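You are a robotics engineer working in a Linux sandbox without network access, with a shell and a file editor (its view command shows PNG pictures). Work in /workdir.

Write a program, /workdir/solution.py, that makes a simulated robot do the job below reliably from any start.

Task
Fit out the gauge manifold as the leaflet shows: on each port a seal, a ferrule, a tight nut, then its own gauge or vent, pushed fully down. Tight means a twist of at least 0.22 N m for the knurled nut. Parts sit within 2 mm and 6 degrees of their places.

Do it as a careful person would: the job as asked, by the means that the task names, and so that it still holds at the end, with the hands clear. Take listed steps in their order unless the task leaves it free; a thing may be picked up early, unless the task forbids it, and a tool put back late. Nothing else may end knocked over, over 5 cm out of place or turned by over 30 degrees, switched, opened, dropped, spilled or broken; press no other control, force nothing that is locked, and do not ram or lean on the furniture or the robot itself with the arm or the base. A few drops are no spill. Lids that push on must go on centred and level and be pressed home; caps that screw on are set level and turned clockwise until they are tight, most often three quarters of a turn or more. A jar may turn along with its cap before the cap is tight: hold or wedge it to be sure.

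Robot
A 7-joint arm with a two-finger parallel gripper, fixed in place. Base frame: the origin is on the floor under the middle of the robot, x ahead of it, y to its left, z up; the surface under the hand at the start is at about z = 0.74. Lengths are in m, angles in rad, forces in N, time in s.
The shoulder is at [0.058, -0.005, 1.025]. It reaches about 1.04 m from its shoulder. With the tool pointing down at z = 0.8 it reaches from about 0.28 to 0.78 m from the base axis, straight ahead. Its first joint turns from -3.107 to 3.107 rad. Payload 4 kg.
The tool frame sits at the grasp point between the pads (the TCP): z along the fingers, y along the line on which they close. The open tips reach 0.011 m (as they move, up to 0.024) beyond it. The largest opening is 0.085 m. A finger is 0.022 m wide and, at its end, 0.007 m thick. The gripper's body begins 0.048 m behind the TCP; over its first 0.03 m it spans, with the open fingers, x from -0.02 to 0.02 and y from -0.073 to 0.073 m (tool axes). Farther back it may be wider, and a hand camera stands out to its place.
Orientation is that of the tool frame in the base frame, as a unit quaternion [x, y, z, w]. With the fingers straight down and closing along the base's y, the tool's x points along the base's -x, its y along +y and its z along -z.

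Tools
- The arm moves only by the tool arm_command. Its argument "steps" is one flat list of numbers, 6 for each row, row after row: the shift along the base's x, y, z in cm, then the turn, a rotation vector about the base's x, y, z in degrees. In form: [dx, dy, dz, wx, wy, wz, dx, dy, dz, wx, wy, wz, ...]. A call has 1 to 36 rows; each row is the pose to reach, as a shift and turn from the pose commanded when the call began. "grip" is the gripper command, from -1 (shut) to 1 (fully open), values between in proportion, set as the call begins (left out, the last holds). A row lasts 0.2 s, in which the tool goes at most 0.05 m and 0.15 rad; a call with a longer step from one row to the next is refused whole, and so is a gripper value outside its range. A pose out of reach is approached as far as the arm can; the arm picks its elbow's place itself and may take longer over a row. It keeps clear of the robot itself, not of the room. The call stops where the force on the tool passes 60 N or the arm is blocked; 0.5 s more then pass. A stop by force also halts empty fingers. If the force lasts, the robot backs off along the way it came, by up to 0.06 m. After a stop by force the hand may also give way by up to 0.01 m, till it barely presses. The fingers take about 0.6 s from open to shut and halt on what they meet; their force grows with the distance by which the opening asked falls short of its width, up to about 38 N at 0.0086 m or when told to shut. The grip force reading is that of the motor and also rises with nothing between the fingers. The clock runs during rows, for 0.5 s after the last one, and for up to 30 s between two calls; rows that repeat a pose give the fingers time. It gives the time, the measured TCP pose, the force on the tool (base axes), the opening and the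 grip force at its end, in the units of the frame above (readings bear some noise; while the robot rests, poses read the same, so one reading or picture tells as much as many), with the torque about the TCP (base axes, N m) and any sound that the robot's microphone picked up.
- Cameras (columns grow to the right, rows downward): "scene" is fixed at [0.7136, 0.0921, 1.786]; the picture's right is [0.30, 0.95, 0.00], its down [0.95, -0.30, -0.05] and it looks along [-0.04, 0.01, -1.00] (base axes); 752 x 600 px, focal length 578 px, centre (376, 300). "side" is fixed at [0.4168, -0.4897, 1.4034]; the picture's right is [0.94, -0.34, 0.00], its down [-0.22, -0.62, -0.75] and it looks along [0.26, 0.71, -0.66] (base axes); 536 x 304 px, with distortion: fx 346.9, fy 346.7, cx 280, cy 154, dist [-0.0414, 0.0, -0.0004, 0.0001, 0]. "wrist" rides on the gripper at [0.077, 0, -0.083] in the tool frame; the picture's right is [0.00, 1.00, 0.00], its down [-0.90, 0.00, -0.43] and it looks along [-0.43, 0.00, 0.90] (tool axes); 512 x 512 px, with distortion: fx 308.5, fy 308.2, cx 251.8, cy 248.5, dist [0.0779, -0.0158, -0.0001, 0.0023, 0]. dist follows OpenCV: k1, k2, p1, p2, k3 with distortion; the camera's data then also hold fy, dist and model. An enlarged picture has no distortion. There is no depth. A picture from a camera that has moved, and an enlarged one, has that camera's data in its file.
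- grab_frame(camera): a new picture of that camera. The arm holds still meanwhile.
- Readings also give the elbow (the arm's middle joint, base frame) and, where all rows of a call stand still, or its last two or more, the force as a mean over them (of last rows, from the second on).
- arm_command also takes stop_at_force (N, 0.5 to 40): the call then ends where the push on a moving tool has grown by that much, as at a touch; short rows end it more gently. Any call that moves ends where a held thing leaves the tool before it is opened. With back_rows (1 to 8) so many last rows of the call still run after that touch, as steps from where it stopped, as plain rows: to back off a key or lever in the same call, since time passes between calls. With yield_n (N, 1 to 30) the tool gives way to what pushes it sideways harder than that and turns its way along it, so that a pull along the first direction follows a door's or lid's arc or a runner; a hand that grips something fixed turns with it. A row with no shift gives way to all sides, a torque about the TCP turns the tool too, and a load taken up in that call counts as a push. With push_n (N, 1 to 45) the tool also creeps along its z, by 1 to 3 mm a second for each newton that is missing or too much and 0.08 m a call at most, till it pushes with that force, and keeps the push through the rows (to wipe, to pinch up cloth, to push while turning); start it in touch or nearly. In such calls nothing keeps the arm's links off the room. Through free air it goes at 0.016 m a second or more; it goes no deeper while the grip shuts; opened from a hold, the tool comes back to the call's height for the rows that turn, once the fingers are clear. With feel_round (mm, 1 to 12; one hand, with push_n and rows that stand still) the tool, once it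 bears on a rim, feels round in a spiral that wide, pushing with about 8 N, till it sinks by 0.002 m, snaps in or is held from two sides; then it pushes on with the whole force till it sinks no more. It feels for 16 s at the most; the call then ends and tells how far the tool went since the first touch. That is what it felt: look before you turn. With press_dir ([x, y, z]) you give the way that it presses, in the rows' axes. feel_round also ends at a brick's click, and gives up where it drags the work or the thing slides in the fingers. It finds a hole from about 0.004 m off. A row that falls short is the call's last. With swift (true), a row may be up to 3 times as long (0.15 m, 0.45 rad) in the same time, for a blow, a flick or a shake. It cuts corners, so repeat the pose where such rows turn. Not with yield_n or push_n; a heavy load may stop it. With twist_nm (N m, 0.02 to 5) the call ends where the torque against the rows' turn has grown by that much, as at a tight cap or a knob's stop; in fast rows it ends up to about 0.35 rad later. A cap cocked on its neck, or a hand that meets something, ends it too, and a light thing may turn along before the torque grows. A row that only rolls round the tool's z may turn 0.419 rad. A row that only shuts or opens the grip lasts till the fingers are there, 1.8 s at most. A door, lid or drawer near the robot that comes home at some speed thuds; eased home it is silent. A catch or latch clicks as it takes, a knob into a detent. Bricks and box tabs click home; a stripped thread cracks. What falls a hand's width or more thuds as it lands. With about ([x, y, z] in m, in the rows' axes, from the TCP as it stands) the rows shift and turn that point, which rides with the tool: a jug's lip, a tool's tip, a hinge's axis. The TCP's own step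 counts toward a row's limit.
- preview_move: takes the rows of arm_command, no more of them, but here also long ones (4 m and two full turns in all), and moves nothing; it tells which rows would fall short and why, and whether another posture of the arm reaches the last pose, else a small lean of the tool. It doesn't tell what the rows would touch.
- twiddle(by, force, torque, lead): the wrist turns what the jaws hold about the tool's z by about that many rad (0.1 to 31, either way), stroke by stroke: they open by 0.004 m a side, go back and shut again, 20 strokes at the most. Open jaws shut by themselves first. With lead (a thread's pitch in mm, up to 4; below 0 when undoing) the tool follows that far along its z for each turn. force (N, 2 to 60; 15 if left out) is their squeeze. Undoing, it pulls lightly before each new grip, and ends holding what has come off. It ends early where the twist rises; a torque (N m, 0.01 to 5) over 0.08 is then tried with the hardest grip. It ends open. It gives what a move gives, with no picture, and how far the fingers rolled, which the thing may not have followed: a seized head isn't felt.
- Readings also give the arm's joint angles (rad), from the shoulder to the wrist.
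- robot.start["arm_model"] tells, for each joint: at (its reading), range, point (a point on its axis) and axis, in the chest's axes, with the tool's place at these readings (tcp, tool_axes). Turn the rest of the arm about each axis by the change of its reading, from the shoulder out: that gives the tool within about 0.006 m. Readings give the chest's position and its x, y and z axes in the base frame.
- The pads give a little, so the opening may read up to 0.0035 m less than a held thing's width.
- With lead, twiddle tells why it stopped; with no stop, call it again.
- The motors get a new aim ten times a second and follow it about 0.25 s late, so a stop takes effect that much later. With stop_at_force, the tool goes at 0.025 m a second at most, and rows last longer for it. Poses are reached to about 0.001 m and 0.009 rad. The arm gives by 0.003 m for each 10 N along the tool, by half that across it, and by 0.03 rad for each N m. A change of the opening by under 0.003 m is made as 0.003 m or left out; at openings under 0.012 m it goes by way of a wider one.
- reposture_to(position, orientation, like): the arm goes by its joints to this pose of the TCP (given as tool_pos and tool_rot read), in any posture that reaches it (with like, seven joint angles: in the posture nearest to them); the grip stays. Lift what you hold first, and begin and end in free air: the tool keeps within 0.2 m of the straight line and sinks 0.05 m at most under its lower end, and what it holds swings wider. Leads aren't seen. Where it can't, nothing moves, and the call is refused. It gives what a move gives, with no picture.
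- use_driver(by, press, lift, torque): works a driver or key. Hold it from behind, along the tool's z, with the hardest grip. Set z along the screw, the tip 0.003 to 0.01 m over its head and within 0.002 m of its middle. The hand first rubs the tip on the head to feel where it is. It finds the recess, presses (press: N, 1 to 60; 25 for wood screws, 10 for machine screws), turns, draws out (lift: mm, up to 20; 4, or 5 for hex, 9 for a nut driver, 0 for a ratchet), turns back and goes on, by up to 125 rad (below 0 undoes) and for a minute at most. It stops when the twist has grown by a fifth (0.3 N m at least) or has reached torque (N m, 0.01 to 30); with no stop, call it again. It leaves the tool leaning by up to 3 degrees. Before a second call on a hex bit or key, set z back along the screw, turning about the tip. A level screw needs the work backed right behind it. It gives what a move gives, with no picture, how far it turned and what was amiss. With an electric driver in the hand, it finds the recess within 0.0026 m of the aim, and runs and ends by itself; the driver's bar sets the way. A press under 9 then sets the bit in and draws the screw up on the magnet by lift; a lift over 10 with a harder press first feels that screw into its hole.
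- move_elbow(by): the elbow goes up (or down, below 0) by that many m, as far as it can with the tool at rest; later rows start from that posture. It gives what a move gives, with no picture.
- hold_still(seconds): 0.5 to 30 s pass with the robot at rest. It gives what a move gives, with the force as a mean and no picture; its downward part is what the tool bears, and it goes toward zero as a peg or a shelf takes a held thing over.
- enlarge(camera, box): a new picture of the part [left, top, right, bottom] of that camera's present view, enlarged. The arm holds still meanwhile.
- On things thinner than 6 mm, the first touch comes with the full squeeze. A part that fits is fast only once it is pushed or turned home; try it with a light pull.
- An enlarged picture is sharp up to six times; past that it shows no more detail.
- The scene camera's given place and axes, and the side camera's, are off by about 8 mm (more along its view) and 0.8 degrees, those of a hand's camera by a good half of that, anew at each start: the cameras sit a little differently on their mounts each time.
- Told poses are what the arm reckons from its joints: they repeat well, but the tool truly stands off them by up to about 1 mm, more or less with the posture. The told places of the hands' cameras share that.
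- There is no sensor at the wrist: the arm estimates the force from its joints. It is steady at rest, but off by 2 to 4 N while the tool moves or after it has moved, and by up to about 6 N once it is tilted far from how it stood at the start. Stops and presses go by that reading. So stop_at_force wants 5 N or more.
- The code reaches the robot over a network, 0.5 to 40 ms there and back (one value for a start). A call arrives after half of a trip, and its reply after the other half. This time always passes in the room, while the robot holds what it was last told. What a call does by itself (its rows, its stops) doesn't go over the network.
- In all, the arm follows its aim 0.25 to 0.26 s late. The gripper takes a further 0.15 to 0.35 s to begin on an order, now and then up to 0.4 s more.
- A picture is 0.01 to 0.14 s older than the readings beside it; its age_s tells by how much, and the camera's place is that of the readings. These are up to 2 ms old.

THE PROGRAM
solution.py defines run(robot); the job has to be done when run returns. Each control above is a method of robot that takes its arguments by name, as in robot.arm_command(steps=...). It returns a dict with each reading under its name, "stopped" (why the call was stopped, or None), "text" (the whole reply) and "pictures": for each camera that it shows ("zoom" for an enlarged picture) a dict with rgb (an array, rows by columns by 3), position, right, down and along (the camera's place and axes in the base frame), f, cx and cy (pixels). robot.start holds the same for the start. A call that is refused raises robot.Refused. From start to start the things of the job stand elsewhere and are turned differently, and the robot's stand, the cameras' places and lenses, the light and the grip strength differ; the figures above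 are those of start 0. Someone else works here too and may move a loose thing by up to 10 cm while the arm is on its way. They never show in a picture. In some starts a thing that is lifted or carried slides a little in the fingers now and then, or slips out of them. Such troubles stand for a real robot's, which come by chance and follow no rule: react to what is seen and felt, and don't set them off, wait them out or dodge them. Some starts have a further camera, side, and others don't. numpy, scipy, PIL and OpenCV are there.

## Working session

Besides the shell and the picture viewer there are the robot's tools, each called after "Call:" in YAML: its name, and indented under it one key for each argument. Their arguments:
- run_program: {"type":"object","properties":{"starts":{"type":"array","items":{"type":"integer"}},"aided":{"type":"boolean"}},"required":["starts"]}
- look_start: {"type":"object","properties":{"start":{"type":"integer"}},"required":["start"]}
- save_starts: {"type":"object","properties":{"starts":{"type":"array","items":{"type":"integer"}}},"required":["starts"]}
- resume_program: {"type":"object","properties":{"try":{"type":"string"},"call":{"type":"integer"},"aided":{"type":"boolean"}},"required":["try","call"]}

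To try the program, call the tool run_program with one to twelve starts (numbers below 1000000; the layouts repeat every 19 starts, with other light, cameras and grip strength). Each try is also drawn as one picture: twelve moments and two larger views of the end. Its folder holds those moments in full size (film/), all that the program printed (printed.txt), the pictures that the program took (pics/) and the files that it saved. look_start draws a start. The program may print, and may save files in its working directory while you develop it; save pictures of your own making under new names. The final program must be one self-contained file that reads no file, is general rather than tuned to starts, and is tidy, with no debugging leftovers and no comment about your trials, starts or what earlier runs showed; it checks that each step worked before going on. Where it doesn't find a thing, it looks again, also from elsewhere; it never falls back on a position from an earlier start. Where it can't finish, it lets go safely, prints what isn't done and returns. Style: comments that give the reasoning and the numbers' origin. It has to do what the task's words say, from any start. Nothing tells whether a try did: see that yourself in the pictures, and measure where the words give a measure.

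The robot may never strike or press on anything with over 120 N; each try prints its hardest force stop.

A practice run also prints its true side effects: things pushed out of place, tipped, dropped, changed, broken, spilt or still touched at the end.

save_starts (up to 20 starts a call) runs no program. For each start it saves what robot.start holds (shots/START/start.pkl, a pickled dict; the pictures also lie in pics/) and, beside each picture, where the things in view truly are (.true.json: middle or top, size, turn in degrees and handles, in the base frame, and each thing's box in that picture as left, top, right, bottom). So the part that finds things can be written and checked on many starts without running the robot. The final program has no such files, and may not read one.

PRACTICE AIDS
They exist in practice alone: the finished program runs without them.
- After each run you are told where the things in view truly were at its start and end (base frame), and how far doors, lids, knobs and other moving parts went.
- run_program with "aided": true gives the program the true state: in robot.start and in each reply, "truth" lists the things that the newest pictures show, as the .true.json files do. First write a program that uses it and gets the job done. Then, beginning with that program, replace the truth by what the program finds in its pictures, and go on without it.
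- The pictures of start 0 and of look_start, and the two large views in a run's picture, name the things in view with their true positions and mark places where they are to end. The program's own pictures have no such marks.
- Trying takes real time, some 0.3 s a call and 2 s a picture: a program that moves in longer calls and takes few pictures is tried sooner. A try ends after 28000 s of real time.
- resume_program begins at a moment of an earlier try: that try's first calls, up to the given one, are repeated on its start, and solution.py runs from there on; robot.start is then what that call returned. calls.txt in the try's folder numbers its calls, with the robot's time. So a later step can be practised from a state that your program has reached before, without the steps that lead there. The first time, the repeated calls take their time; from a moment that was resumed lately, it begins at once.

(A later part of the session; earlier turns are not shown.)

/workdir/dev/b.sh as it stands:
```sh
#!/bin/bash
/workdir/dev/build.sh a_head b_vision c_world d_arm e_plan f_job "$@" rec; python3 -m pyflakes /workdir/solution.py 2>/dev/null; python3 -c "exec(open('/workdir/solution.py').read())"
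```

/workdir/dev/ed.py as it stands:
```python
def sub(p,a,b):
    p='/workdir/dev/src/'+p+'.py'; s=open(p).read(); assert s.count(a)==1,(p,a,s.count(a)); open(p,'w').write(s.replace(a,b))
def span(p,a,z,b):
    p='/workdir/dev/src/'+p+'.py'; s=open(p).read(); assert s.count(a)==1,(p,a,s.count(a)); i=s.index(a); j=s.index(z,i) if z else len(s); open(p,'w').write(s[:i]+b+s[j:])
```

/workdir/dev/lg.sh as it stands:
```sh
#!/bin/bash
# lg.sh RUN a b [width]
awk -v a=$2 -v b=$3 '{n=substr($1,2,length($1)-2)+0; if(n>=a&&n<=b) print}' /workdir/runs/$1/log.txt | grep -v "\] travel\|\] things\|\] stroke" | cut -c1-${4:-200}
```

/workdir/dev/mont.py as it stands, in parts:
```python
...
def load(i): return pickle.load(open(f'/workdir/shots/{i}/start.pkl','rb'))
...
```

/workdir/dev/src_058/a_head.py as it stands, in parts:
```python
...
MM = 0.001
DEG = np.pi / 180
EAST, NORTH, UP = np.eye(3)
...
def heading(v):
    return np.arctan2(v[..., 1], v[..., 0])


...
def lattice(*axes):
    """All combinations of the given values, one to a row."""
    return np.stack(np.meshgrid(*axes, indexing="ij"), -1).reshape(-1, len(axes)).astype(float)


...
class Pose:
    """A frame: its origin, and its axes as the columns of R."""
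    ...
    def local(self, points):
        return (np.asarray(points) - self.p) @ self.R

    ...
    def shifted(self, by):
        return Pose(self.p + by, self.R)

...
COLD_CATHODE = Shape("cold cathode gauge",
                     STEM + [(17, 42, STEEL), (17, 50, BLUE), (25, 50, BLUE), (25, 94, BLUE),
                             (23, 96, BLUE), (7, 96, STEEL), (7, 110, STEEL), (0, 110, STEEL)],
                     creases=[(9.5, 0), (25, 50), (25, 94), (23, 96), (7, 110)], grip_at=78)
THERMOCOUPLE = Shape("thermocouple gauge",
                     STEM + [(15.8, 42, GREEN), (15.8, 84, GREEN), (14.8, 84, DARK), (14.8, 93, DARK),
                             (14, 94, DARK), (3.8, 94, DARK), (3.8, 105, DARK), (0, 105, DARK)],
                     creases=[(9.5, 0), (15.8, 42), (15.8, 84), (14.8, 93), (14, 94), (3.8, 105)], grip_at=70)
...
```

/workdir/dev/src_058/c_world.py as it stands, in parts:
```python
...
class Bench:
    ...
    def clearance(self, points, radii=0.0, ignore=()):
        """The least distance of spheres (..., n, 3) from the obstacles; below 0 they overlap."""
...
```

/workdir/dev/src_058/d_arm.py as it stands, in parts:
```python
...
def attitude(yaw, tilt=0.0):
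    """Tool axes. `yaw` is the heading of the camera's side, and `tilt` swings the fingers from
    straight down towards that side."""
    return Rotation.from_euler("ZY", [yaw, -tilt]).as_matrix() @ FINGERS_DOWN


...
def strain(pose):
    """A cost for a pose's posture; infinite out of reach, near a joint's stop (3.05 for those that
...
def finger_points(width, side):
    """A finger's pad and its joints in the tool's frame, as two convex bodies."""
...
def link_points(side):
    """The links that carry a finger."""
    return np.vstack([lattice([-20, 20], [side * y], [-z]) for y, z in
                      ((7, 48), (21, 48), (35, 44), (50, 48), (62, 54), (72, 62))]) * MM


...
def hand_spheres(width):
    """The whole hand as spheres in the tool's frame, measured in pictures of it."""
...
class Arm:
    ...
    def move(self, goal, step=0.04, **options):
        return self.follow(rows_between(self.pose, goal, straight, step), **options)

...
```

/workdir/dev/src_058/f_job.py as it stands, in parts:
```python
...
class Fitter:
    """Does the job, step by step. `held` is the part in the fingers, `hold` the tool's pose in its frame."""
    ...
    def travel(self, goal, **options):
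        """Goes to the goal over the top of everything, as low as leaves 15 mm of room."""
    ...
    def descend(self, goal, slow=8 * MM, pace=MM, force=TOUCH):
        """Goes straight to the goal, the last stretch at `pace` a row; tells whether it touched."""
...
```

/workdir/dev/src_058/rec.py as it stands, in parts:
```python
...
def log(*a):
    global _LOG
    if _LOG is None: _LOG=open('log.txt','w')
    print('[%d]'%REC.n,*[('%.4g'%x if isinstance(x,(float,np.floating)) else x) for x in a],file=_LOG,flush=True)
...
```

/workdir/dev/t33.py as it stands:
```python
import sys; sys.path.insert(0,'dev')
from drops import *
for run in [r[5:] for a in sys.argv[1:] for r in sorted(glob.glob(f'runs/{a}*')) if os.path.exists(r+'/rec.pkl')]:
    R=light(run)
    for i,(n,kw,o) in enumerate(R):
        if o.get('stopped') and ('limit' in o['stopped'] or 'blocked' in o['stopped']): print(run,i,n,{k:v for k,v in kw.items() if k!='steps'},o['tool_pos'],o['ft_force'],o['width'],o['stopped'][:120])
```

```bash
cd /workdir && python3 -c "
import cv2,numpy as np,glob
a=[cv2.resize(cv2.imread(p),(400,400)) for p in ['runs/058_start157/p%04d_zoom.jpg'%i for i in (116,118,120,126,128,136)] if cv2.imread(p) is not None]
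while len(a)<6: a.append(a[0]*0)
cv2.imwrite('v/a.png',np.vstack([np.hstack(a[:3]),np.hstack(a[3:6])]))"; ls runs/058_start157 | grep -E "p01[123]"; cat dev/calls.py; python3 dev/calls.py 058_start157 119 133 | cut -c1-220; grep -n "seal 3\|seal 2" runs/058_start157/log.txt; python3 dev/t33.py 058 2>&1 | tail -5 | cut -c1-250
```

```text
p0114_zoom.jpg
p0116_zoom.jpg
p0118_zoom.jpg
p0120_zoom.jpg
p0126_zoom.jpg
p0128_zoom.jpg
p0136_zoom.jpg
p0138_zoom.jpg
import sys; sys.path.insert(0,'dev')
from drops import *
R=light(sys.argv[1])
for i in range(int(sys.argv[2]),int(sys.argv[3])+1):
    n,kw,o=R[i]
    if n=='enlarge': print(i,n); continue
    st=np.array(kw.get('steps',[0]*6)).reshape(-1,6)
    print(i,n,len(st),st[-1].round(1),{k:v for k,v in kw.items() if k not in('steps','like','orientation')},'t',o.get('time_s'),o.get('tool_pos'),'w',o.get('width'),'F',o.get('ft_force'),'q',np.round(o.get('joint angles',0),2),(o.get('stopped') or o.get('refused') or '')[:60])
    if len(sys.argv)>4: print(st.round(2)); print(o['text'][-500:])
119 arm_command 8 [  0.4   0.5 -10.4  -0.   -0.    0. ] {'grip': -0.15294117647058825} t 192.3 [0.5326, 0.5192, 0.7856] w 0.0356 F [-1.1, -1.2, 1.4] q [ 0.78  1.24 -0.22  0.57  0.21  1.35 -0.72] 
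120 enlarge
121 arm_command 11 [-0.   0.  -2.2 -0.  -0.   0. ] {'stop_at_force': 7} t 195.1 [0.5331, 0.5198, 0.7673] w 0.0356 F [-1.8, -2.1, 5.8] q [ 0.78  1.26 -0.22  0.58  0.21  1.32 -0.72] 
122 arm_command 1 [0 0 0 0 0 0] {'grip': -0.9105882352941177} t 196.2 [0.5337, 0.5209, 0.7681] w 0.0032 F [0.5, 0.6, 3.0] q [ 0.78  1.26 -0.22  0.57  0.21  1.32 -0.72] 
123 arm_command 1 [0 0 0 0 0 0] {'grip': -0.15294117647058825} t 198.3 [0.5336, 0.5209, 0.7675] w 0.0364 F [-0.6, -0.9, 1.3] q [ 0.78  1.26 -0.22  0.57  0.21  1.32 -0.72] 
124 arm_command 9 [-0.4 -0.5 12.4 -0.1 -0.   0. ] {} t 200.6 [0.528, 0.5152, 0.8881] w 0.0364 F [-1.6, 1.2, -0.8] q [ 0.79  1.14 -0.21  0.45  0.19  1.56 -0.71] 
125 arm_command 9 [ -4.1  -4.4   8.5  10.8 -19.6  37.3] {} t 202.9 [0.4878, 0.4702, 0.9734] w 0.0364 F [-0.4, -0.1, -1.0] q [ 0.61  0.61 -0.38  1.37  0.32  0.83 -0.23] 
126 enlarge
127 arm_command 5 [ 2.8  3.1 -8.4 -1.5  1.3  0. ] {} t 204.9 [0.5147, 0.501, 0.8885] w 0.0364 F [0.5, -0.5, 0.0] q [ 0.66  0.8  -0.33  1.28  0.35  0.77 -0.24] 
128 enlarge
129 arm_command 9 [  1.6   1.1  -0.1 -11.6  16.5 -24.8] {'grip': -0.15294117647058825} t 209.9 [0.5317, 0.5119, 0.8885] w 0.0364 F [-0.5, -1.5, -0.4] q [ 0.78  1.15 -0.23  0.44  0.22  1.56 -0.48] 
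130 arm_command 9 [  0.8   0.9 -10.4   0.    0.   -0. ] {} t 212.2 [0.539, 0.5208, 0.7853] w 0.0364 F [-0.4, -2.4, 1.1] q [ 0.78  1.26 -0.22  0.52  0.22  1.37 -0.49] 
131 arm_command 15 [ 0.   0.  -2.5  0.   0.  -0. ] {'stop_at_force': 7} t 215.3 [0.5394, 0.521, 0.7673] w 0.0364 F [-0.7, -2.1, 2.0] q [ 0.78  1.28 -0.22  0.52  0.21  1.35 -0.49] stopped in row 13: the force on the tool 
132 arm_command 1 [0 0 0 0 0 0] {'grip': -1.0} t 216.3 [0.5393, 0.5211, 0.769] w 0.0004 F [-0.6, -1.9, 1.9] q [ 0.78  1.28 -0.22  0.51  0.21  1.36 -0.49] stopped in row 1: the force on the tool passed its limit at 
133 arm_command 1 [0 0 0 0 0 0] {'grip': -0.15294117647058825} t 217.0 [0.5395, 0.5221, 0.7698] w 0.0364 F [-0.8, -1.8, 0.7] q [ 0.78  1.27 -0.22  0.54  0.21  1.34 -0.49] 
73:[86] ===== seal 2
88:[103] ===== seal 3
424:[507] ===== seal 3
058_start157 132 arm_command {'grip': -1.0} [0.5393, 0.5211, 0.769] [-0.6, -1.9, 1.9] 0.0004 stopped in row 1: the force on the tool passed its limit at 60 N (the readings are from after the stop); the commanded p
```

View /workdir/v/a.png

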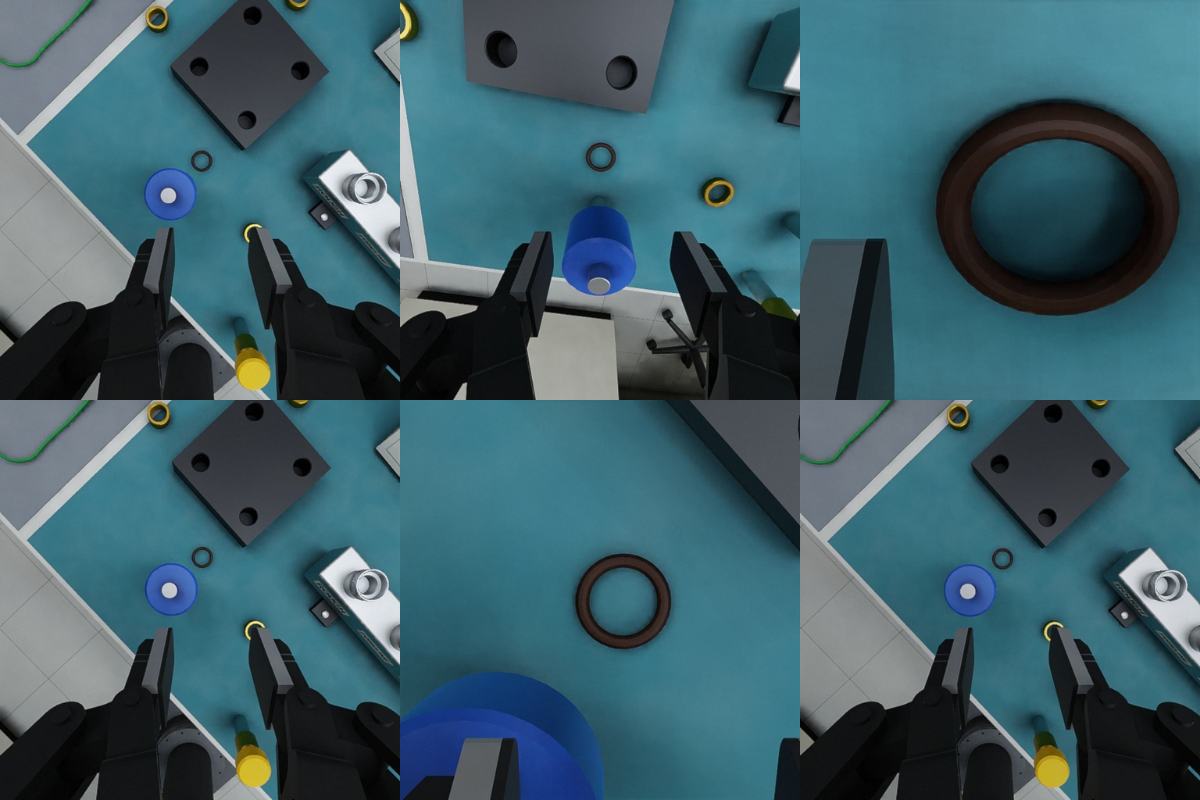

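```bash
cd /workdir && dev/lg.sh 058_start157 500 525 200; python3 - <<'E'
import sys; sys.path.insert(0,'dev')
from lib import *
from scipy.spatial.transform import Rotation
import pickle
f=open('runs/058_start157/rec.pkl','rb'); i=0; G=None
while True:
    try: n,kw,o=pickle.load(f)
    except EOFError: break
    for t in o.get('truth') or []:
        if 'cold' in t['name']: G=t
    if i in (121,131,141,151,161,171,181,191,201,211):
        R=Rotation.from_quat(o['tool_rot']).as_matrix(); p=np.array(o['tool_pos'])
        print(i,p,'gauge',G['centre'],G['tilt'],'top in tool',((np.array(G['centre'])+[0,0,0.055]-p)@R*1000).round(1),o['ft_force'],o['moment'])
    i+=1
E
ls runs/058_start157/film; ls runs/058_start157/state*|tr '\n' ' '; cat dev/r.sh
```

```text
[504] colour 0.7449
[504] inspect thermocouple gauge [ 0.075  -0.1     0.8125]
[506] descend [0.1693 0.2494 5.9998] [ 0.2 -2.  10.2] 
[506] push -0.0001598
[507] ===== seal 3
[507] plan seal [0.5333 0.526  0.743 ] tilt 0 higher 0 room 11.41 12.66 cost 0.09878
[509] plan seal [0.5347 0.5261 0.743 ] tilt 0 higher 0 room 14.8 12.66 cost 0.044
[511] measure seal [0.5335 0.5251 0.741 ] [-1.2031 -0.9844  0.    ] 1.843 
[512] descend [ 0.0276 -0.5447 -0.1568] [-0.5 -0.5  1.4] 
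[513] grip 0.0132 18.1 [-0.1 -1.2  1.4]
[516] hold seal w 0.0132 [0.69 0.25 0.  ] 4.269 | [0.67 0.25 0.  ] pitch 0.7812 4.468 tilt 0.265 TRUE [ 0.1  0.5 -0.5] tilt 3
[517] port 3 port [-0.1375  0.35    0.    ] 4.901
[519] descend [ 0.0225 -0.3755 -0.3026] [ 0.7 -2.3  1.9] 
[524] seal 1 0
[524] inspect seal [0. 0. 0.]
[524] ===== ferrule 3
[524] plan ferrule [0.7548 0.5874 0.746 ] tilt 40 higher 0 room 6.27 19.97 cost 2.335
121 [0.533 0.52  0.767] gauge [0.484, 0.513, 0.795] 0 top in tool [-49.8  -2.3 -82.5] [-1.8, -2.1, 5.8] [0.03, 0.12, 0.15]
131 [0.539 0.521 0.767] gauge [0.484, 0.513, 0.795] 0 top in tool [-54.3 -14.5 -82.6] [-0.7, -2.1, 2.0] [0.19, -0.13, 0.07]
141 [0.533 0.519 0.767] gauge [0.484, 0.513, 0.795] 0 top in tool [-49.7  -2.5 -82.6] [-1.0, -1.6, 5.6] [-0.12, 0.13, 0.06]
151 [0.54  0.52  0.767] gauge [0.484, 0.513, 0.795] 0 top in tool [-56.5  -5.9 -82.5] [-1.3, -0.9, 2.7] [-0.01, -0.07, 0.25]
161 [0.532 0.521 0.767] gauge [0.484, 0.513, 0.795] 0 top in tool [-49.4  -0.7 -82.4] [0.1, -1.4, 6.1] [0.1, 0.25, 0.03]
171 [0.54  0.521 0.768] gauge [0.484, 0.513, 0.795] 0 top in tool [-56.   -9.1 -82.4] [0.0, -0.9, 2.7] [-0.11, 0.18, 0.07]
181 [0.534 0.52  0.767] gauge [0.484, 0.513, 0.795] 0 top in tool [-50.6  -1.6 -82.9] [-0.7, -1.4, 5.1] [0.04, 0.18, 0.0]
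191 [0.541 0.526 0.767] gauge [0.484, 0.514, 0.795] 0 top in tool [-58.6  -6.2 -82.6] [-0.8, -0.7, 0.7] [0.04, 0.12, -0.08]
201 [0.534 0.526 0.767] gauge [0.484, 0.513, 0.795] 0 top in tool [-51.8   4.9 -82.7] [-1.1, -1.4, 5.8] [0.08, 0.17, -0.06]
211 [0.541 0.527 0.767] gauge [0.484, 0.514, 0.795] 0 top in tool [-58.3  -5.7 -82.7] [-0.4, -2.1, 2.4] [0.15, -0.02, 0.06]
00_0s.png
01_43s.png
02_96s.png
03_135s.png
04_212s.png
05_297s.png
06_469s.png
07_652s.png
08_810s.png
09_948s.png
10_1173s.png
11_1313s.png
runs/058_start157/state_0041.txt runs/058_start157/state_0069.txt runs/058_start157/state_0086.txt runs/058_start157/state_0103.txt runs/058_start157/state_0216.txt runs/058_start157/state_0233.txt runs/058_start157/state_0250.txt runs/058_start157/state_0267.txt runs/058_start157/state_0284.txt runs/058_start157/state_0327.txt runs/058_start157/state_0344.txt runs/058_start157/state_0387.txt runs/058_start157/state_0404.txt runs/058_start157/state_0447.txt runs/058_start157/state_0467.txt runs/058_start157/state_0487.txt runs/058_start157/state_0507.txt runs/058_start157/state_0524.txt runs/058_start157/state_0541.txt runs/058_start157/state_0558.txt runs/058_start157/state_0641.txt #!/bin/bash
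# r.sh statefile [extra sources]
st=$1; shift; /workdir/dev/b.sh "$@"; echo "STATE = $(cat $st)" >> /workdir/solution.py
```

```bash
cd /workdir && grep "=====" runs/058_start157/log.txt | tail -9; cat > dev/src/x18.py <<'E'

def _work(self):
    b, arm = self.bench, self.arm
    for port, f in enumerate(b.fitted):
        for shape in [s for s in f if s in (COLD_CATHODE, THERMOCOUPLE)]:
            top = b.ports[port] + UP * shape.height
            out = b.manifold.R[:, 1]
            for side in (180, 135, 90, 45, 0):
                for d in (30, 36, 42, 48, 54, 60, 66, 74, 84, 96, 110):
                    R = attitude(heading(-out) + side * DEG)
                    p = top + out * d * MM
                    a = Pose(p + UP * 0.03, R); g = Pose(p - UP * 0.135, R)
                    pts, rad = hand_spheres(0.0)
                    while b.clearance(g(pts)[None], rad, [port])[0] < 4 * MM and g.p[2] < a.p[2]: g = g.shifted(UP * 5 * MM)
                    if strain(g) == np.inf: log('strain', side, d); continue
                    if d == 30: self.travel(a.shifted(UP * 0.03), grip=-1)
                    arm.move(a)
                    arm.move(Pose(p - UP * 0.02, R), 0.02) if d > 30 and side in (0, 180) or d > 45 else 0
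                    st = self.descend(g, slow=0, force=6)
                    log('PROBE', shape.name, 'side', side, 'd', d, (arm.pose.local(top) * 1000).round(1), 'limit', round((top[2] - g.p[2]) * 1000), bool(st), arm.reply['ft_force'])
                    arm.move(a, 0.03)
Fitter.work = _work
E
dev/r.sh runs/058_start157/state_0507.txt x18; python3 -c "
S=eval(open('runs/058_start157/state_0507.txt').read()); print(S['fitted'],[(n,p[0]) for n,p,s in S['things']])"
```

```text
[404] ===== tightening 2
[447] ===== vent fitting 0
[467] ===== cold cathode gauge 1
[487] ===== thermocouple gauge 2
[507] ===== seal 3
[524] ===== ferrule 3
[541] ===== nut 3
[558] ===== tightening 3
[641] ===== thermal gauge 3
[['seal', 'ferrule', 'nut', 'vent fitting'], ['seal', 'ferrule', 'nut', 'cold cathode gauge'], ['seal', 'ferrule', 'nut', 'thermocouple gauge'], []] [('ferrule', [0.754760689599171, 0.587393533225387, 0.740963807731162]), ('nut', [0.6899630099993116, 0.11616519078331362, 0.740963807731162]), ('thermal gauge', [0.49941598609460347, 0.31330817585126697, 0.740963807731162]), ('seal', [0.5333170972014619, 0.5260196204420714, 0.740963807731162])]
```

```bash
cd /workdir && sed -i 's/^    b, arm = self.bench, self.arm$/    b, arm = self.bench, self.arm; self.do(COLD_CATHODE, 1)/' dev/src/x18.py && dev/r.sh runs/058_start157/state_0447.txt x18
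```

```text
(no output)
```

Call:
resume_program:
  try: "058_start157"
  call: 447
  aided: true

```text
start 157: the program ran to its end; ended at 1364 s after 205 calls; force stops 1, the hardest at 60 N; side effects: none; picture: runs/059_start157/film.png
truly, at the start (base frame, m): rubber seal middle [0.684, -0.02, 0.757], turned -67.0 degrees; brass ferrule middle [0.518, 0.404, 0.745], turned -134.0 degrees; thermal gauge middle [0.5, 0.313, 0.794], turned -74.0 degrees; rubber seal middle [0.661, 0.035, 0.757], turned -67.0 degrees; brass ferrule middle [0.674, 0.223, 0.745], turned -33.0 degrees; thermocouple gauge middle [0.731, 0.253, 0.793], turned -19.0 degrees; rubber seal middle [0.629, -0.044, 0.757], turned -67.0 degrees; brass ferrule middle [0.61, 0.686, 0.745], turned 123.0 degrees; cold cathode gauge middle [0.484, 0.513, 0.795], turned -116.0 degrees; rubber seal middle [0.605, 0.011, 0.757], turned -67.0 degrees; brass ferrule middle [0.755, 0.587, 0.745], turned -171.0 degrees; vent fitting middle [0.421, 0.324, 0.786], turned 111.0 degrees; knurled nut middle [0.686, 0.116, 0.749], turned -146.0 degrees; knurled nut middle [0.517, -0.073, 0.749], turned 29.0 degrees; knurled nut middle [0.477, 0.194, 0.749], turned -145.0 degrees; knurled nut middle [0.692, -0.133, 0.749], turned 149.0 degrees
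truly, at the end (base frame, m): brass ferrule middle [0.635, 0.14, 0.817], turned -142.0 degrees; thermal gauge middle [0.5, 0.313, 0.794], turned -74.0 degrees; rubber seal middle [0.635, 0.3, 0.81], turned -39.0 degrees; brass ferrule middle [0.635, 0.3, 0.817], turned -24.0 degrees; thermocouple gauge middle [0.731, 0.253, 0.793], turned -19.0 degrees; rubber seal middle [0.635, 0.14, 0.81], turned -83.0 degrees; brass ferrule middle [0.635, 0.22, 0.817], turned 143.0 degrees; cold cathode gauge middle [0.635, 0.22, 0.851], turned -148.0 degrees; rubber seal middle [0.533, 0.525, 0.742], turned 148.0 degrees; brass ferrule middle [0.755, 0.587, 0.745], turned -171.0 degrees; vent fitting middle [0.421, 0.324, 0.786], turned 111.0 degrees; knurled nut middle [0.686, 0.116, 0.749], turned -146.0 degrees; knurled nut middle [0.635, 0.22, 0.817], turned -9.0 degrees; knurled nut middle [0.635, 0.14, 0.817], turned -173.0 degrees; knurled nut middle [0.635, 0.3, 0.817], turned 138.0 degrees; seal board middle [0.644, -0.005, 0.747], turned -67.0 degrees
Not done on port 1 from the end cap: vent fitting
Not done on port 3 from the end cap: thermocouple gauge
Not done on port 4 from the end cap: seal, ferrule, nut, tightening, thermal gauge
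calls 204 wall 379
```

```bash
cd /workdir && grep -E "PROBE|strain|TROUBLE" runs/059_start157/log.txt | cut -c1-170; python3 dev/t33.py 059 | cut -c1-200
```

```text
[20] strain 180 30
[20] strain 180 36
[20] strain 180 42
[20] strain 180 48
[20] strain 180 54
[20] strain 180 60
[20] strain 180 66
[20] strain 180 74
[20] strain 180 84
[20] strain 180 96
[20] strain 180 110
[23] PROBE cold cathode gauge side 135 d 30 [-20.3  22.    9.5] limit 85 True [-0.9, -0.8, 1.8]
[26] PROBE cold cathode gauge side 135 d 36 [-25.9  25.3   7.5] limit 85 True [-1.1, -1.5, 2.7]
[29] PROBE cold cathode gauge side 135 d 42 [-29.9  29.9 -34.4] limit 90 True [-0.6, -0.4, 3.5]
[33] PROBE cold cathode gauge side 135 d 48 [-34.3  32.8 -34.9] limit 120 True [0.3, -2.1, 2.6]
[37] PROBE cold cathode gauge side 135 d 54 [-38.   37.9 -97.8] limit 130 True [-1.0, -0.5, 1.1]
[41] PROBE cold cathode gauge side 135 d 60 [ -42.1   42.  -120.6] limit 135 True [1.2, 0.6, 1.9]
[46] PROBE cold cathode gauge side 135 d 66 [ -46.2   47.1 -134.6] limit 135 False [0.5, -0.9, 4.3]
[51] PROBE cold cathode gauge side 135 d 74 [ -52.    52.8 -135.4] limit 135 False [0.8, -2.2, 2.9]
[56] PROBE cold cathode gauge side 135 d 84 [ -58.9   59.2 -134.9] limit 135 False [-1.0, -0.3, 2.8]
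[61] PROBE cold cathode gauge side 135 d 96 [ -67.4   67.5 -135.5] limit 135 False [0.1, -0.9, 2.4]
[66] PROBE cold cathode gauge side 135 d 110 [ -77.7   77.7 -135.3] limit 135 False [0.7, -0.7, 3.9]
[70] PROBE cold cathode gauge side 90 d 30 [-0.7 30.2  7.1] limit 85 True [-0.4, -0.9, 3.8]
[73] PROBE cold cathode gauge side 90 d 36 [ 1.2 34.8  2.5] limit 90 True [-1.0, -1.9, 3.7]
[76] PROBE cold cathode gauge side 90 d 42 [ -0.4  42.7 -31.7] limit 120 True [-0.9, -1.3, 1.8]
[80] PROBE cold cathode gauge side 90 d 48 [  0.9  47.7 -34.2] limit 125 True [-0.6, -1.5, 1.3]
[84] PROBE cold cathode gauge side 90 d 54 [ -0.1  54.5 -41.1] limit 130 True [1.5, -0.5, 3.1]
[88] PROBE cold cathode gauge side 90 d 60 [ -0.3  59.9 -47.3] limit 135 True [-0.9, -2.4, 1.1]
[92] PROBE cold cathode gauge side 90 d 66 [  0.4  66.9 -53.7] limit 135 True [-0.2, 0.2, 1.6]
[96] PROBE cold cathode gauge side 90 d 74 [ -0.6  73.1 -62.3] limit 135 True [-1.8, 0.7, 2.0]
[100] PROBE cold cathode gauge side 90 d 84 [  0.3  84.3 -74.8] limit 135 True [-0.4, -1.1, 2.5]
[105] PROBE cold cathode gauge side 90 d 96 [   0.3   95.8 -135. ] limit 135 False [0.5, -0.3, 2.7]
[110] PROBE cold cathode gauge side 90 d 110 [   0.3  109.6 -129.9] limit 130 False [0.3, -2.0, 2.2]
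[114] PROBE cold cathode gauge side 45 d 30 [21.2 21.4  9.5] limit 85 True [-0.6, 0.2, 2.1]
[117] PROBE cold cathode gauge side 45 d 36 [25.3 25.7  7.1] limit 85 True [0.3, 0.0, 3.9]
[120] PROBE cold cathode gauge side 45 d 42 [ 29.8  29.4 -34.5] limit 90 True [-1.4, -1.4, 3.5]
[124] PROBE cold cathode gauge side 45 d 48 [ 33.7  33.9 -35. ] limit 120 True [-1.6, -1.0, 2.4]
[128] PROBE cold cathode gauge side 45 d 54 [  37.2   37.5 -113.6] limit 130 True [-1.0, -2.9, 2.0]
[133] PROBE cold cathode gauge side 45 d 60 [  42.6   42.8 -135.4] limit 135 False [-1.4, -0.1, 3.7]
[138] PROBE cold cathode gauge side 45 d 66 [  46.6   46.3 -135.1] limit 135 False [-1.2, -1.8, 2.3]
[143] PROBE cold cathode gauge side 45 d 74 [  52.6   51.7 -135.1] limit 135 False [0.3, -0.2, 3.0]
[148] PROBE cold cathode gauge side 45 d 84 [  59.2   59.3 -134.6] limit 135 False [-0.3, -1.5, 3.9]
[153] PROBE cold cathode gauge side 45 d 96 [  67.    68.1 -135.3] limit 135 False [0.0, -1.2, 2.1]
[158] PROBE cold cathode gauge side 45 d 110 [  77.9   77.6 -135.2] limit 135 False [0.0, -1.0, 2.4]
[162] PROBE cold cathode gauge side 0 d 30 [30.   0.3  9.4] limit 85 True [-0.7, 0.1, 2.4]
[166] PROBE cold cathode gauge side 0 d 36 [ 36.5   0.6 -31.1] limit 85 True [0.6, -1.2, 3.7]
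[170] PROBE cold cathode gauge side 0 d 42 [  42.3   -0.1 -107.3] limit 130 True [0.0, -0.4, 3.6]
[174] PROBE cold cathode gauge side 0 d 48 [  47.1    0.  -105.6] limit 135 True [1.8, -0.5, 2.1]
[178] PROBE cold cathode gauge side 0 d 54 [  54.    -0.  -102.5] limit 135 True [0.7, -1.1, 3.7]
[182] PROBE cold cathode gauge side 0 d 60 [ 60.5  -0.3 -93. ] limit 135 True [0.9, -0.3, 2.5]
[186] PROBE cold cathode gauge side 0 d 66 [ 66.6   0.2 -90.1] limit 135 True [-0.2, -1.9, 5.2]
[190] PROBE cold cathode gauge side 0 d 74 [ 73.2  -0.7 -87.1] limit 135 True [1.1, -2.2, 3.2]
[194] PROBE cold cathode gauge side 0 d 84 [ 83.4   1.1 -83.6] limit 135 True [0.2, -0.1, 1.9]
[198] PROBE cold cathode gauge side 0 d 96 [ 96.5   0.1 -96.8] limit 135 True [-0.6, 0.1, 2.3]
[202] PROBE cold cathode gauge side 0 d 110 [109.6  -1.2 -97.8] limit 120 True [0.3, -0.8, 0.7]
```

```bash
cd /workdir && sed -i 's/out = b.manifold.R\[:, 1\]/out = -b.manifold.R[:, 1]/; s/for side in (180, 135, 90, 45, 0)/for side in (180, 165, 150, 195, 210, 225)/; s/(30, 36, 42, 48, 54, 60, 66, 74, 84, 96, 110)/(36, 42, 46, 50, 54, 58, 62, 66, 72, 80)/; s/if d == 30:/if d == 36:/; /arm.move(Pose(p - UP \* 0.02/d' dev/src/x18.py && dev/r.sh runs/058_start157/state_0447.txt x18
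```

```text
(no output)
```

Call:
resume_program:
  try: "058_start157"
  call: 447
  aided: true

```text
start 157: the program ran to its end; ended at 1609 s after 245 calls; force stops 0; side effects: none; picture: runs/060_start157/film.png
truly, at the start (base frame, m): rubber seal middle [0.684, -0.02, 0.757], turned -67.0 degrees; brass ferrule middle [0.518, 0.404, 0.745], turned -134.0 degrees; thermal gauge middle [0.5, 0.313, 0.794], turned -74.0 degrees; rubber seal middle [0.661, 0.035, 0.757], turned -67.0 degrees; brass ferrule middle [0.674, 0.223, 0.745], turned -33.0 degrees; thermocouple gauge middle [0.731, 0.253, 0.793], turned -19.0 degrees; rubber seal middle [0.629, -0.044, 0.757], turned -67.0 degrees; brass ferrule middle [0.61, 0.686, 0.745], turned 123.0 degrees; cold cathode gauge middle [0.484, 0.513, 0.795], turned -116.0 degrees; rubber seal middle [0.605, 0.011, 0.757], turned -67.0 degrees; brass ferrule middle [0.755, 0.587, 0.745], turned -171.0 degrees; vent fitting middle [0.421, 0.324, 0.786], turned 111.0 degrees; knurled nut middle [0.686, 0.116, 0.749], turned -146.0 degrees; knurled nut middle [0.517, -0.073, 0.749], turned 29.0 degrees; knurled nut middle [0.477, 0.194, 0.749], turned -145.0 degrees; knurled nut middle [0.692, -0.133, 0.749], turned 149.0 degrees
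truly, at the end (base frame, m): brass ferrule middle [0.635, 0.14, 0.817], turned -142.0 degrees; thermal gauge middle [0.5, 0.313, 0.794], turned -74.0 degrees; rubber seal middle [0.635, 0.3, 0.81], turned -39.0 degrees; brass ferrule middle [0.635, 0.3, 0.817], turned -24.0 degrees; thermocouple gauge middle [0.731, 0.253, 0.793], turned -19.0 degrees; rubber seal middle [0.635, 0.14, 0.81], turned -83.0 degrees; cold cathode gauge middle [0.635, 0.22, 0.851], turned -139.0 degrees; rubber seal middle [0.533, 0.525, 0.742], turned 148.0 degrees; brass ferrule middle [0.755, 0.587, 0.745], turned -171.0 degrees; vent fitting middle [0.421, 0.324, 0.786], turned 111.0 degrees; knurled nut middle [0.686, 0.116, 0.749], turned -146.0 degrees; knurled nut middle [0.635, 0.22, 0.817], turned -9.0 degrees; knurled nut middle [0.635, 0.14, 0.817], turned -173.0 degrees; knurled nut middle [0.635, 0.3, 0.817], turned 138.0 degrees; leaflet middle [0.877, 0.263, 0.873], turned -90.0 degrees; seal board middle [0.644, -0.005, 0.747], turned -67.0 degrees
Not done on port 1 from the end cap: vent fitting
Not done on port 3 from the end cap: thermocouple gauge
Not done on port 4 from the end cap: seal, ferrule, nut, tightening, thermal gauge
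calls 244 wall 543
```

```bash
cd /workdir && grep -E "PROBE|strain|TROUBLE" runs/060_start157/log.txt | cut -c26-170
```

```text
auge side 180 d 36 [-37.5  -1.1 -53. ] limit 85 True [2.7, -0.3, 2.3]
auge side 180 d 42 [-42.3   1.2 -83.4] limit 130 True [-1.5, -1.3, 1.8]
auge side 180 d 46 [-45.1   0.4 -83.7] limit 135 True [-0.5, -1.1, 1.9]
auge side 180 d 50 [-50.4  -0.8 -83.6] limit 135 True [1.6, 0.8, 2.3]
auge side 180 d 54 [-54.4   0.4 -83.7] limit 110 True [1.4, -0.7, 3.1]
auge side 180 d 58 [-58.5   0.8 -83.5] limit 105 True [0.0, -1.8, 1.1]
auge side 180 d 62 [-61.5  -0.6 -80.9] limit 80 False [1.1, -1.5, 3.1]
auge side 180 d 66 [-65.7  -0.2 -75.5] limit 75 False [-0.8, -0.3, 0.1]
auge side 180 d 72 [-72.   -0.  -74.9] limit 75 False [-0.1, -2.6, 1.3]
auge side 180 d 80 [-79.7   0.2 -44.8] limit 45 False [-0.5, -1.1, 3.9]
auge side 165 d 36 [-35.3   9.2 -30.4] limit 85 True [1.4, -2.5, 4.2]
auge side 165 d 42 [-41.2  10.9 -83.1] limit 120 True [1.0, -2.8, 4.1]
auge side 165 d 46 [-44.2  12.3 -83.5] limit 110 True [-0.5, -0.5, 2.6]
auge side 165 d 50 [-48.5  12.9 -83.6] limit 105 True [-0.1, -2.0, 2.8]
auge side 165 d 54 [-52.2  14.1 -83.7] limit 85 False [-2.0, -1.4, 6.1]
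auge side 165 d 58 [-56.3  15.1 -83.6] limit 85 False [-0.5, -2.8, 6.2]
auge side 165 d 62 [-60.   15.8 -75.5] limit 75 False [-0.7, -1.1, 1.9]
auge side 165 d 66 [-63.8  17.6 -75.2] limit 75 False [1.5, -2.0, 3.0]
auge side 165 d 72 [-70.1  19.1 -74.9] limit 75 False [-0.4, 0.4, 2.2]
auge side 165 d 80 [-77.5  21.1 -74.9] limit 75 False [-0.8, -1.0, 2.1]
auge side 150 d 36 [-32.4  18.8 -29.3] limit 85 True [-0.7, -1.6, 2.8]
gauge side 150 d 42 [-37.6  20.2 -56.2] limit 90 True [4.1, -2.1, 1.7]
gauge side 150 d 46 [-41.   23.2 -97. ] limit 100 False [0.7, -0.8, 8.3]
gauge side 150 d 50 [-43.5  24.7 -84.9] limit 85 False [-0.1, -0.5, 2.5]
gauge side 150 d 54 [-47.1  27.1 -85.5] limit 85 False [-0.3, -1.3, 4.8]
gauge side 150 d 58 [-50.8  29.1 -85.1] limit 85 False [0.3, -2.1, 2.0]
gauge side 150 d 62 [-53.8  31.1 -75.2] limit 75 False [-0.1, -1.6, 2.7]
gauge side 150 d 66 [-57.4  32.9 -74.6] limit 75 False [0.2, -1.2, 2.9]
gauge side 150 d 72 [-62.1  36.6 -75. ] limit 75 False [0.6, -2.0, 3.8]
gauge side 150 d 80 [-69.5  40.  -74.2] limit 75 False [-0.2, 0.3, 2.4]
gauge side 195 d 36 [-36.4  -9.6 -30.7] limit 85 True [0.4, -1.6, 4.2]
gauge side 195 d 42 [-41.5 -10.7 -83.1] limit 120 True [3.0, -2.3, 4.5]
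gauge side 195 d 46 [-43.4 -12.4 -83.5] limit 130 True [0.4, -0.7, 4.6]
gauge side 195 d 50 [-48.7 -12.8 -83.8] limit 130 True [1.2, -0.8, 3.9]
gauge side 195 d 54 [-52.6 -14.6 -83.5] limit 130 True [0.1, -1.8, 3.1]
gauge side 195 d 58 [-56.5 -13.9 -83.7] limit 135 True [-0.4, -2.2, 1.4]
gauge side 195 d 62 [-59.5 -16.2 -83.7] limit 110 True [-0.2, -1.1, 2.3]
gauge side 195 d 66 [-64.7 -18.  -97.6] limit 105 True [-0.6, -0.5, 2.2]
gauge side 195 d 72 [-69.6 -18.7 -75.4] limit 75 False [0.5, -0.9, 3.3]
gauge side 195 d 80 [-76.7 -20.8 -45.4] limit 45 False [0.5, -0.9, 1.8]
gauge side 210 d 36 [-31.7 -17.8 -29.4] limit 85 True [2.1, -1.8, 4.4]
gauge side 210 d 42 [-36.4 -21.5 -36.6] limit 90 True [1.3, -0.1, 2.3]
gauge side 210 d 46 [-41.4 -23.9 -89.8] limit 120 True [2.6, -1.1, 2.8]
gauge side 210 d 50 [-42.6 -24.5 -97.4] limit 130 True [0.1, -0.9, 2.1]
gauge side 210 d 54 [-46.3 -27.3 -97.9] limit 135 True [-0.1, -0.2, 4.0]
gauge side 210 d 58 [-51.4 -29.5 -97.6] limit 135 True [1.9, -1.1, 3.4]
gauge side 210 d 62 [-53.7 -31.2 -97.7] limit 135 True [1.9, -0.7, 2.8]
gauge side 210 d 66 [-56.8 -32.6 -97.7] limit 135 True [0.2, -0.7, 2.8]
gauge side 210 d 72 [-63.5 -36.1 -97.8] limit 110 True [-0.2, -0.4, 1.4]
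gauge side 210 d 80 [-68.2 -40.3 -45.1] limit 45 False [-0.6, -0.4, 3.2]
gauge side 225 d 36 [-25.7 -26.1 -29.8] limit 85 True [2.2, 0.9, 1.9]
gauge side 225 d 42 [-29.8 -28.9 -34.5] limit 90 True [1.9, 0.7, 3.7]
gauge side 225 d 46 [-32.4 -32.8 -34.9] limit 120 True [1.3, -1.9, 2.7]
gauge side 225 d 50 [-35.5 -35.2 -44. ] limit 125 True [2.0, -0.1, 1.3]
gauge side 225 d 54 [-38.4 -38.7 -97.9] limit 130 True [-0.4, -0.4, 3.5]
gauge side 225 d 58 [ -42.   -41.7 -121.3] limit 130 True [0.9, -0.9, 3.4]
gauge side 225 d 62 [ -43.1  -42.3 -135. ] limit 135 False [-0.5, -0.4, 2.1]
gauge side 225 d 66 [ -46.8  -46.6 -134.5] limit 135 False [0.7, -1.1, 1.4]
gauge side 225 d 72 [ -50.7  -51.2 -110. ] limit 110 False [0.6, -0.1, 2.2]
gauge side 225 d 80 [-56.1 -56.5 -75.2] limit 75 False [-0.1, 0.1, 2.1]
```

```bash
cd /workdir && python3 -c "
import cv2,numpy as np,glob
fs=sorted(glob.glob('runs/060_start157/film/*.png'));print(fs,cv2.imread(fs[0]).shape)
fs=sorted(glob.glob('runs/059_start157/film/*.png'))[-6:-3]+fs[-6:-3]
a=[cv2.resize(cv2.imread(p),(560,420)) for p in fs]
cv2.imwrite('v/a.png',np.vstack([np.hstack(a[:3]),np.hstack(a[3:6])]))"
```

```text
['runs/060_start157/film/00_890s.png', 'runs/060_start157/film/01_937s.png', 'runs/060_start157/film/02_989s.png', 'runs/060_start157/film/03_1044s.png', 'runs/060_start157/film/04_1099s.png', 'runs/060_start157/film/05_1157s.png', 'runs/060_start157/film/06_1283s.png', 'runs/060_start157/film/07_1353s.png', 'runs/060_start157/film/08_1428s.png', 'runs/060_start157/film/09_1507s.png', 'runs/060_start157/film/10_1592s.png', 'runs/060_start157/film/11_1609s.png'] (400, 640, 3)
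```

View /workdir/v/a.png

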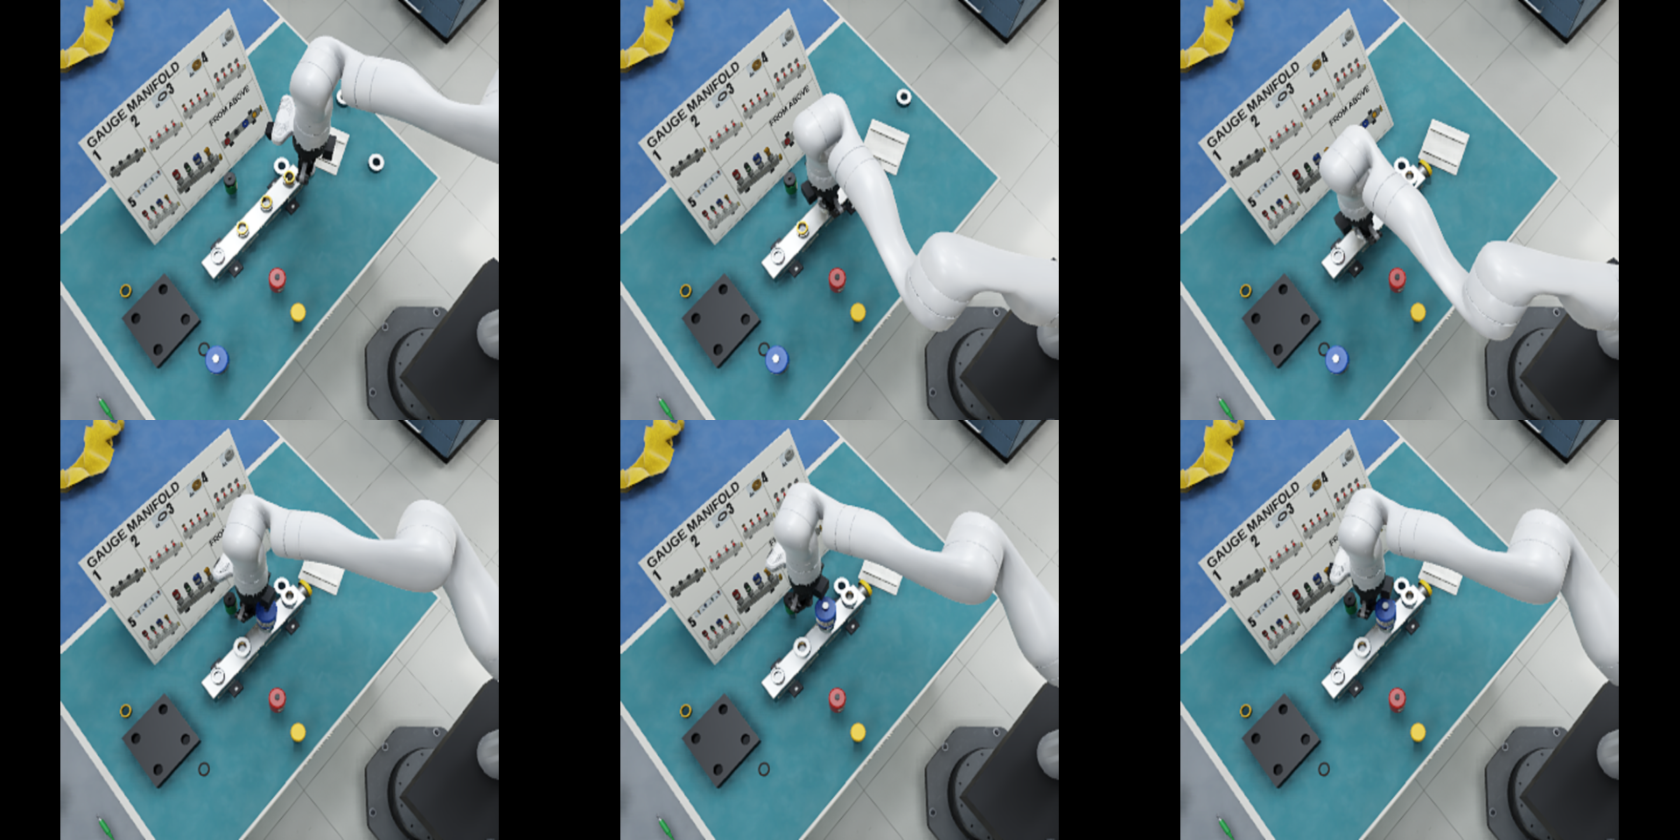

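```bash
cd /workdir && python3 -c "
import cv2,numpy as np,glob
a=[cv2.imread('runs/060_start157/film/07_1353s.png')[100:220,220:340],cv2.imread(sorted(glob.glob('runs/059_start157/film/*.png'))[-6])[80:200,290:410]]
cv2.imwrite('v/a.png',np.hstack([cv2.resize(cv2.convertScaleAbs(i,alpha=2.2),(600,600),interpolation=cv2.INTER_CUBIC) for i in a]))"
```

```text
(no output)
```

View /workdir/v/a.png

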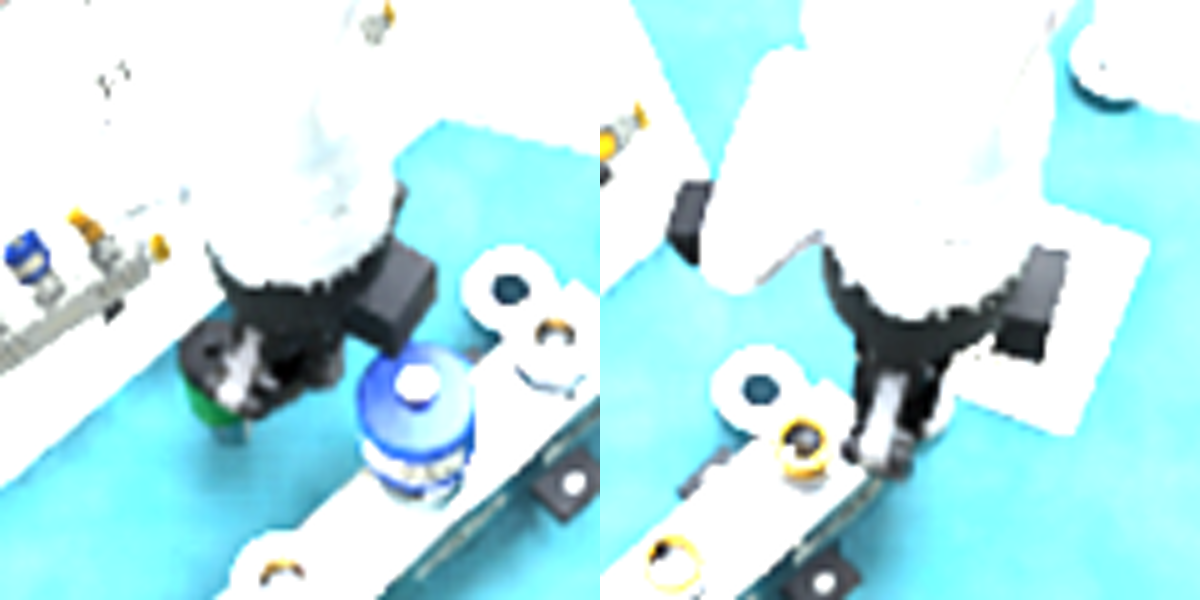

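```bash
cd /workdir && python3 - <<'E'
import sys; sys.path.insert(0,'dev')
from ed import sub
sub('d_arm','''    """The whole hand as spheres in the tool's frame, measured in pictures of it."""
    points = np.vstack([*finger_points(width, 1), *finger_points(width, -1), link_points(1), link_points(-1)])
''','''    """The whole hand as spheres in the tool's frame, measured in pictures of it and by touch."""
    points = np.vstack([*finger_points(width, 1), *finger_points(width, -1), link_points(1), link_points(-1),
                        lattice([-56, -42], [-17, 0, 17], [-83, -110]) * MM])   # a housing opposite the camera
''')
E
grep "things" runs/058_start1006/log.txt | grep -oE "^\[[0-9]+\]|thermoc[A-Z_]*\([^)]*\)" | paste -sd' ' | sed 's/\] \[/][/g' | cut -c1-2500; dev/lg.sh 058_start1006 26 50
```

```text
[31][31][31] thermoc_LYING(0.739 0.567 0.55) [33] thermoc_LYING(0.739 0.567 0.55) [35] thermoc_LYING(0.739 0.567 0.55) [37] thermoc_LYING(0.739 0.567 0.55) [54] thermoc_LYING(0.739 0.567 0.55) [87] thermoc_LYING(0.739 0.567 0.55) [89] thermoc_LYING(0.739 0.567 0.55) [106] thermoc_LYING(0.739 0.567 0.55) [123] thermoc_LYING(0.739 0.567 0.55) [140] thermoc_LYING(0.739 0.567 0.55) [157] thermoc_LYING(0.739 0.567 0.55) [174] thermoc_LYING(0.739 0.567 0.55) [179] thermoc_LYING(0.739 0.567 0.55) [181] thermoc_LYING(0.739 0.567 0.55) [198] thermoc_LYING(0.739 0.567 0.55) [215] thermoc_LYING(0.739 0.567 0.55) [229] thermoc_LYING(0.739 0.567 0.55) [289] thermoc_LYING(0.739 0.567 0.55) [349] thermoc_LYING(0.739 0.567 0.55) [409] thermoc_LYING(0.739 0.567 0.55) [469] thermoc_LYING(0.739 0.567 0.55) [489] thermoc_LYING(0.739 0.567 0.55) [509] thermoc_LYING(0.739 0.567 0.55) [529] thermoc_LYING(0.739 0.567 0.55) [534][538][540][542] thermoc_LYING(0.755 0.598 0.74) [544] thermoc_LYING(0.755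 0.598 0.74) [546] thermoc_LYING(0.755 0.598 0.74) [548] thermoc_LYING(0.755 0.598 0.74) [562] thermoc_LYING(0.472 -0.108 0.76)
[27] ridges [(79, -0.17), (169, 2.24)]
[31] rack 1.189 [0.6919 0.4101 0.7398]
[31] leaflet 0.8252 [0.8705 0.1415 0.7398] -104.8
[35] search [] []
[35] ===== seal 0
[35] plan seal [ 0.7001 -0.1841  0.7568] tilt 0 higher 0 room 9.568 23.16 cost 0.3253
[37] plan seal [ 0.7005 -0.1854  0.7568] tilt 0 higher 0 room 9.568 23.16 cost 0.1274
[39] measure seal [ 0.7004 -0.1854  0.7548] [-0.0781 -0.0313  0.    ] 2.666 
[40] descend [ 0.5934  0.3079 -0.4581] [-0.9  0.4  1.6] 
[41] grip 0.0132 27.6 [-1.8  0.1  2.5]
[44] hold seal w 0.0132 [-0.19 -0.39  0.  ] 4.33 | [-0.25 -0.39  0.  ] pitch 1.406 5.014 tilt 0.114 TRUE [-1.8  1.   0.2] tilt 0
[45] port 0 port [-0.15    0.4625  0.    ] 4.611
[47] descend [ 0.2499 -0.4137  0.2151] [-1.2  1.   1. ] 
```

```bash
cd /workdir && python3 -c "
import cv2,numpy as np,glob
a=[cv2.resize(cv2.imread(p),(500,500)) for p in ['runs/058_start1006/p%04d_zoom.jpg'%i for i in (31,33,35,529,531,542)]]
cv2.imwrite('v/a.png',np.vstack([np.hstack(a[:3]),np.hstack(a[3:6])]))"
```

```text
(no output)
```

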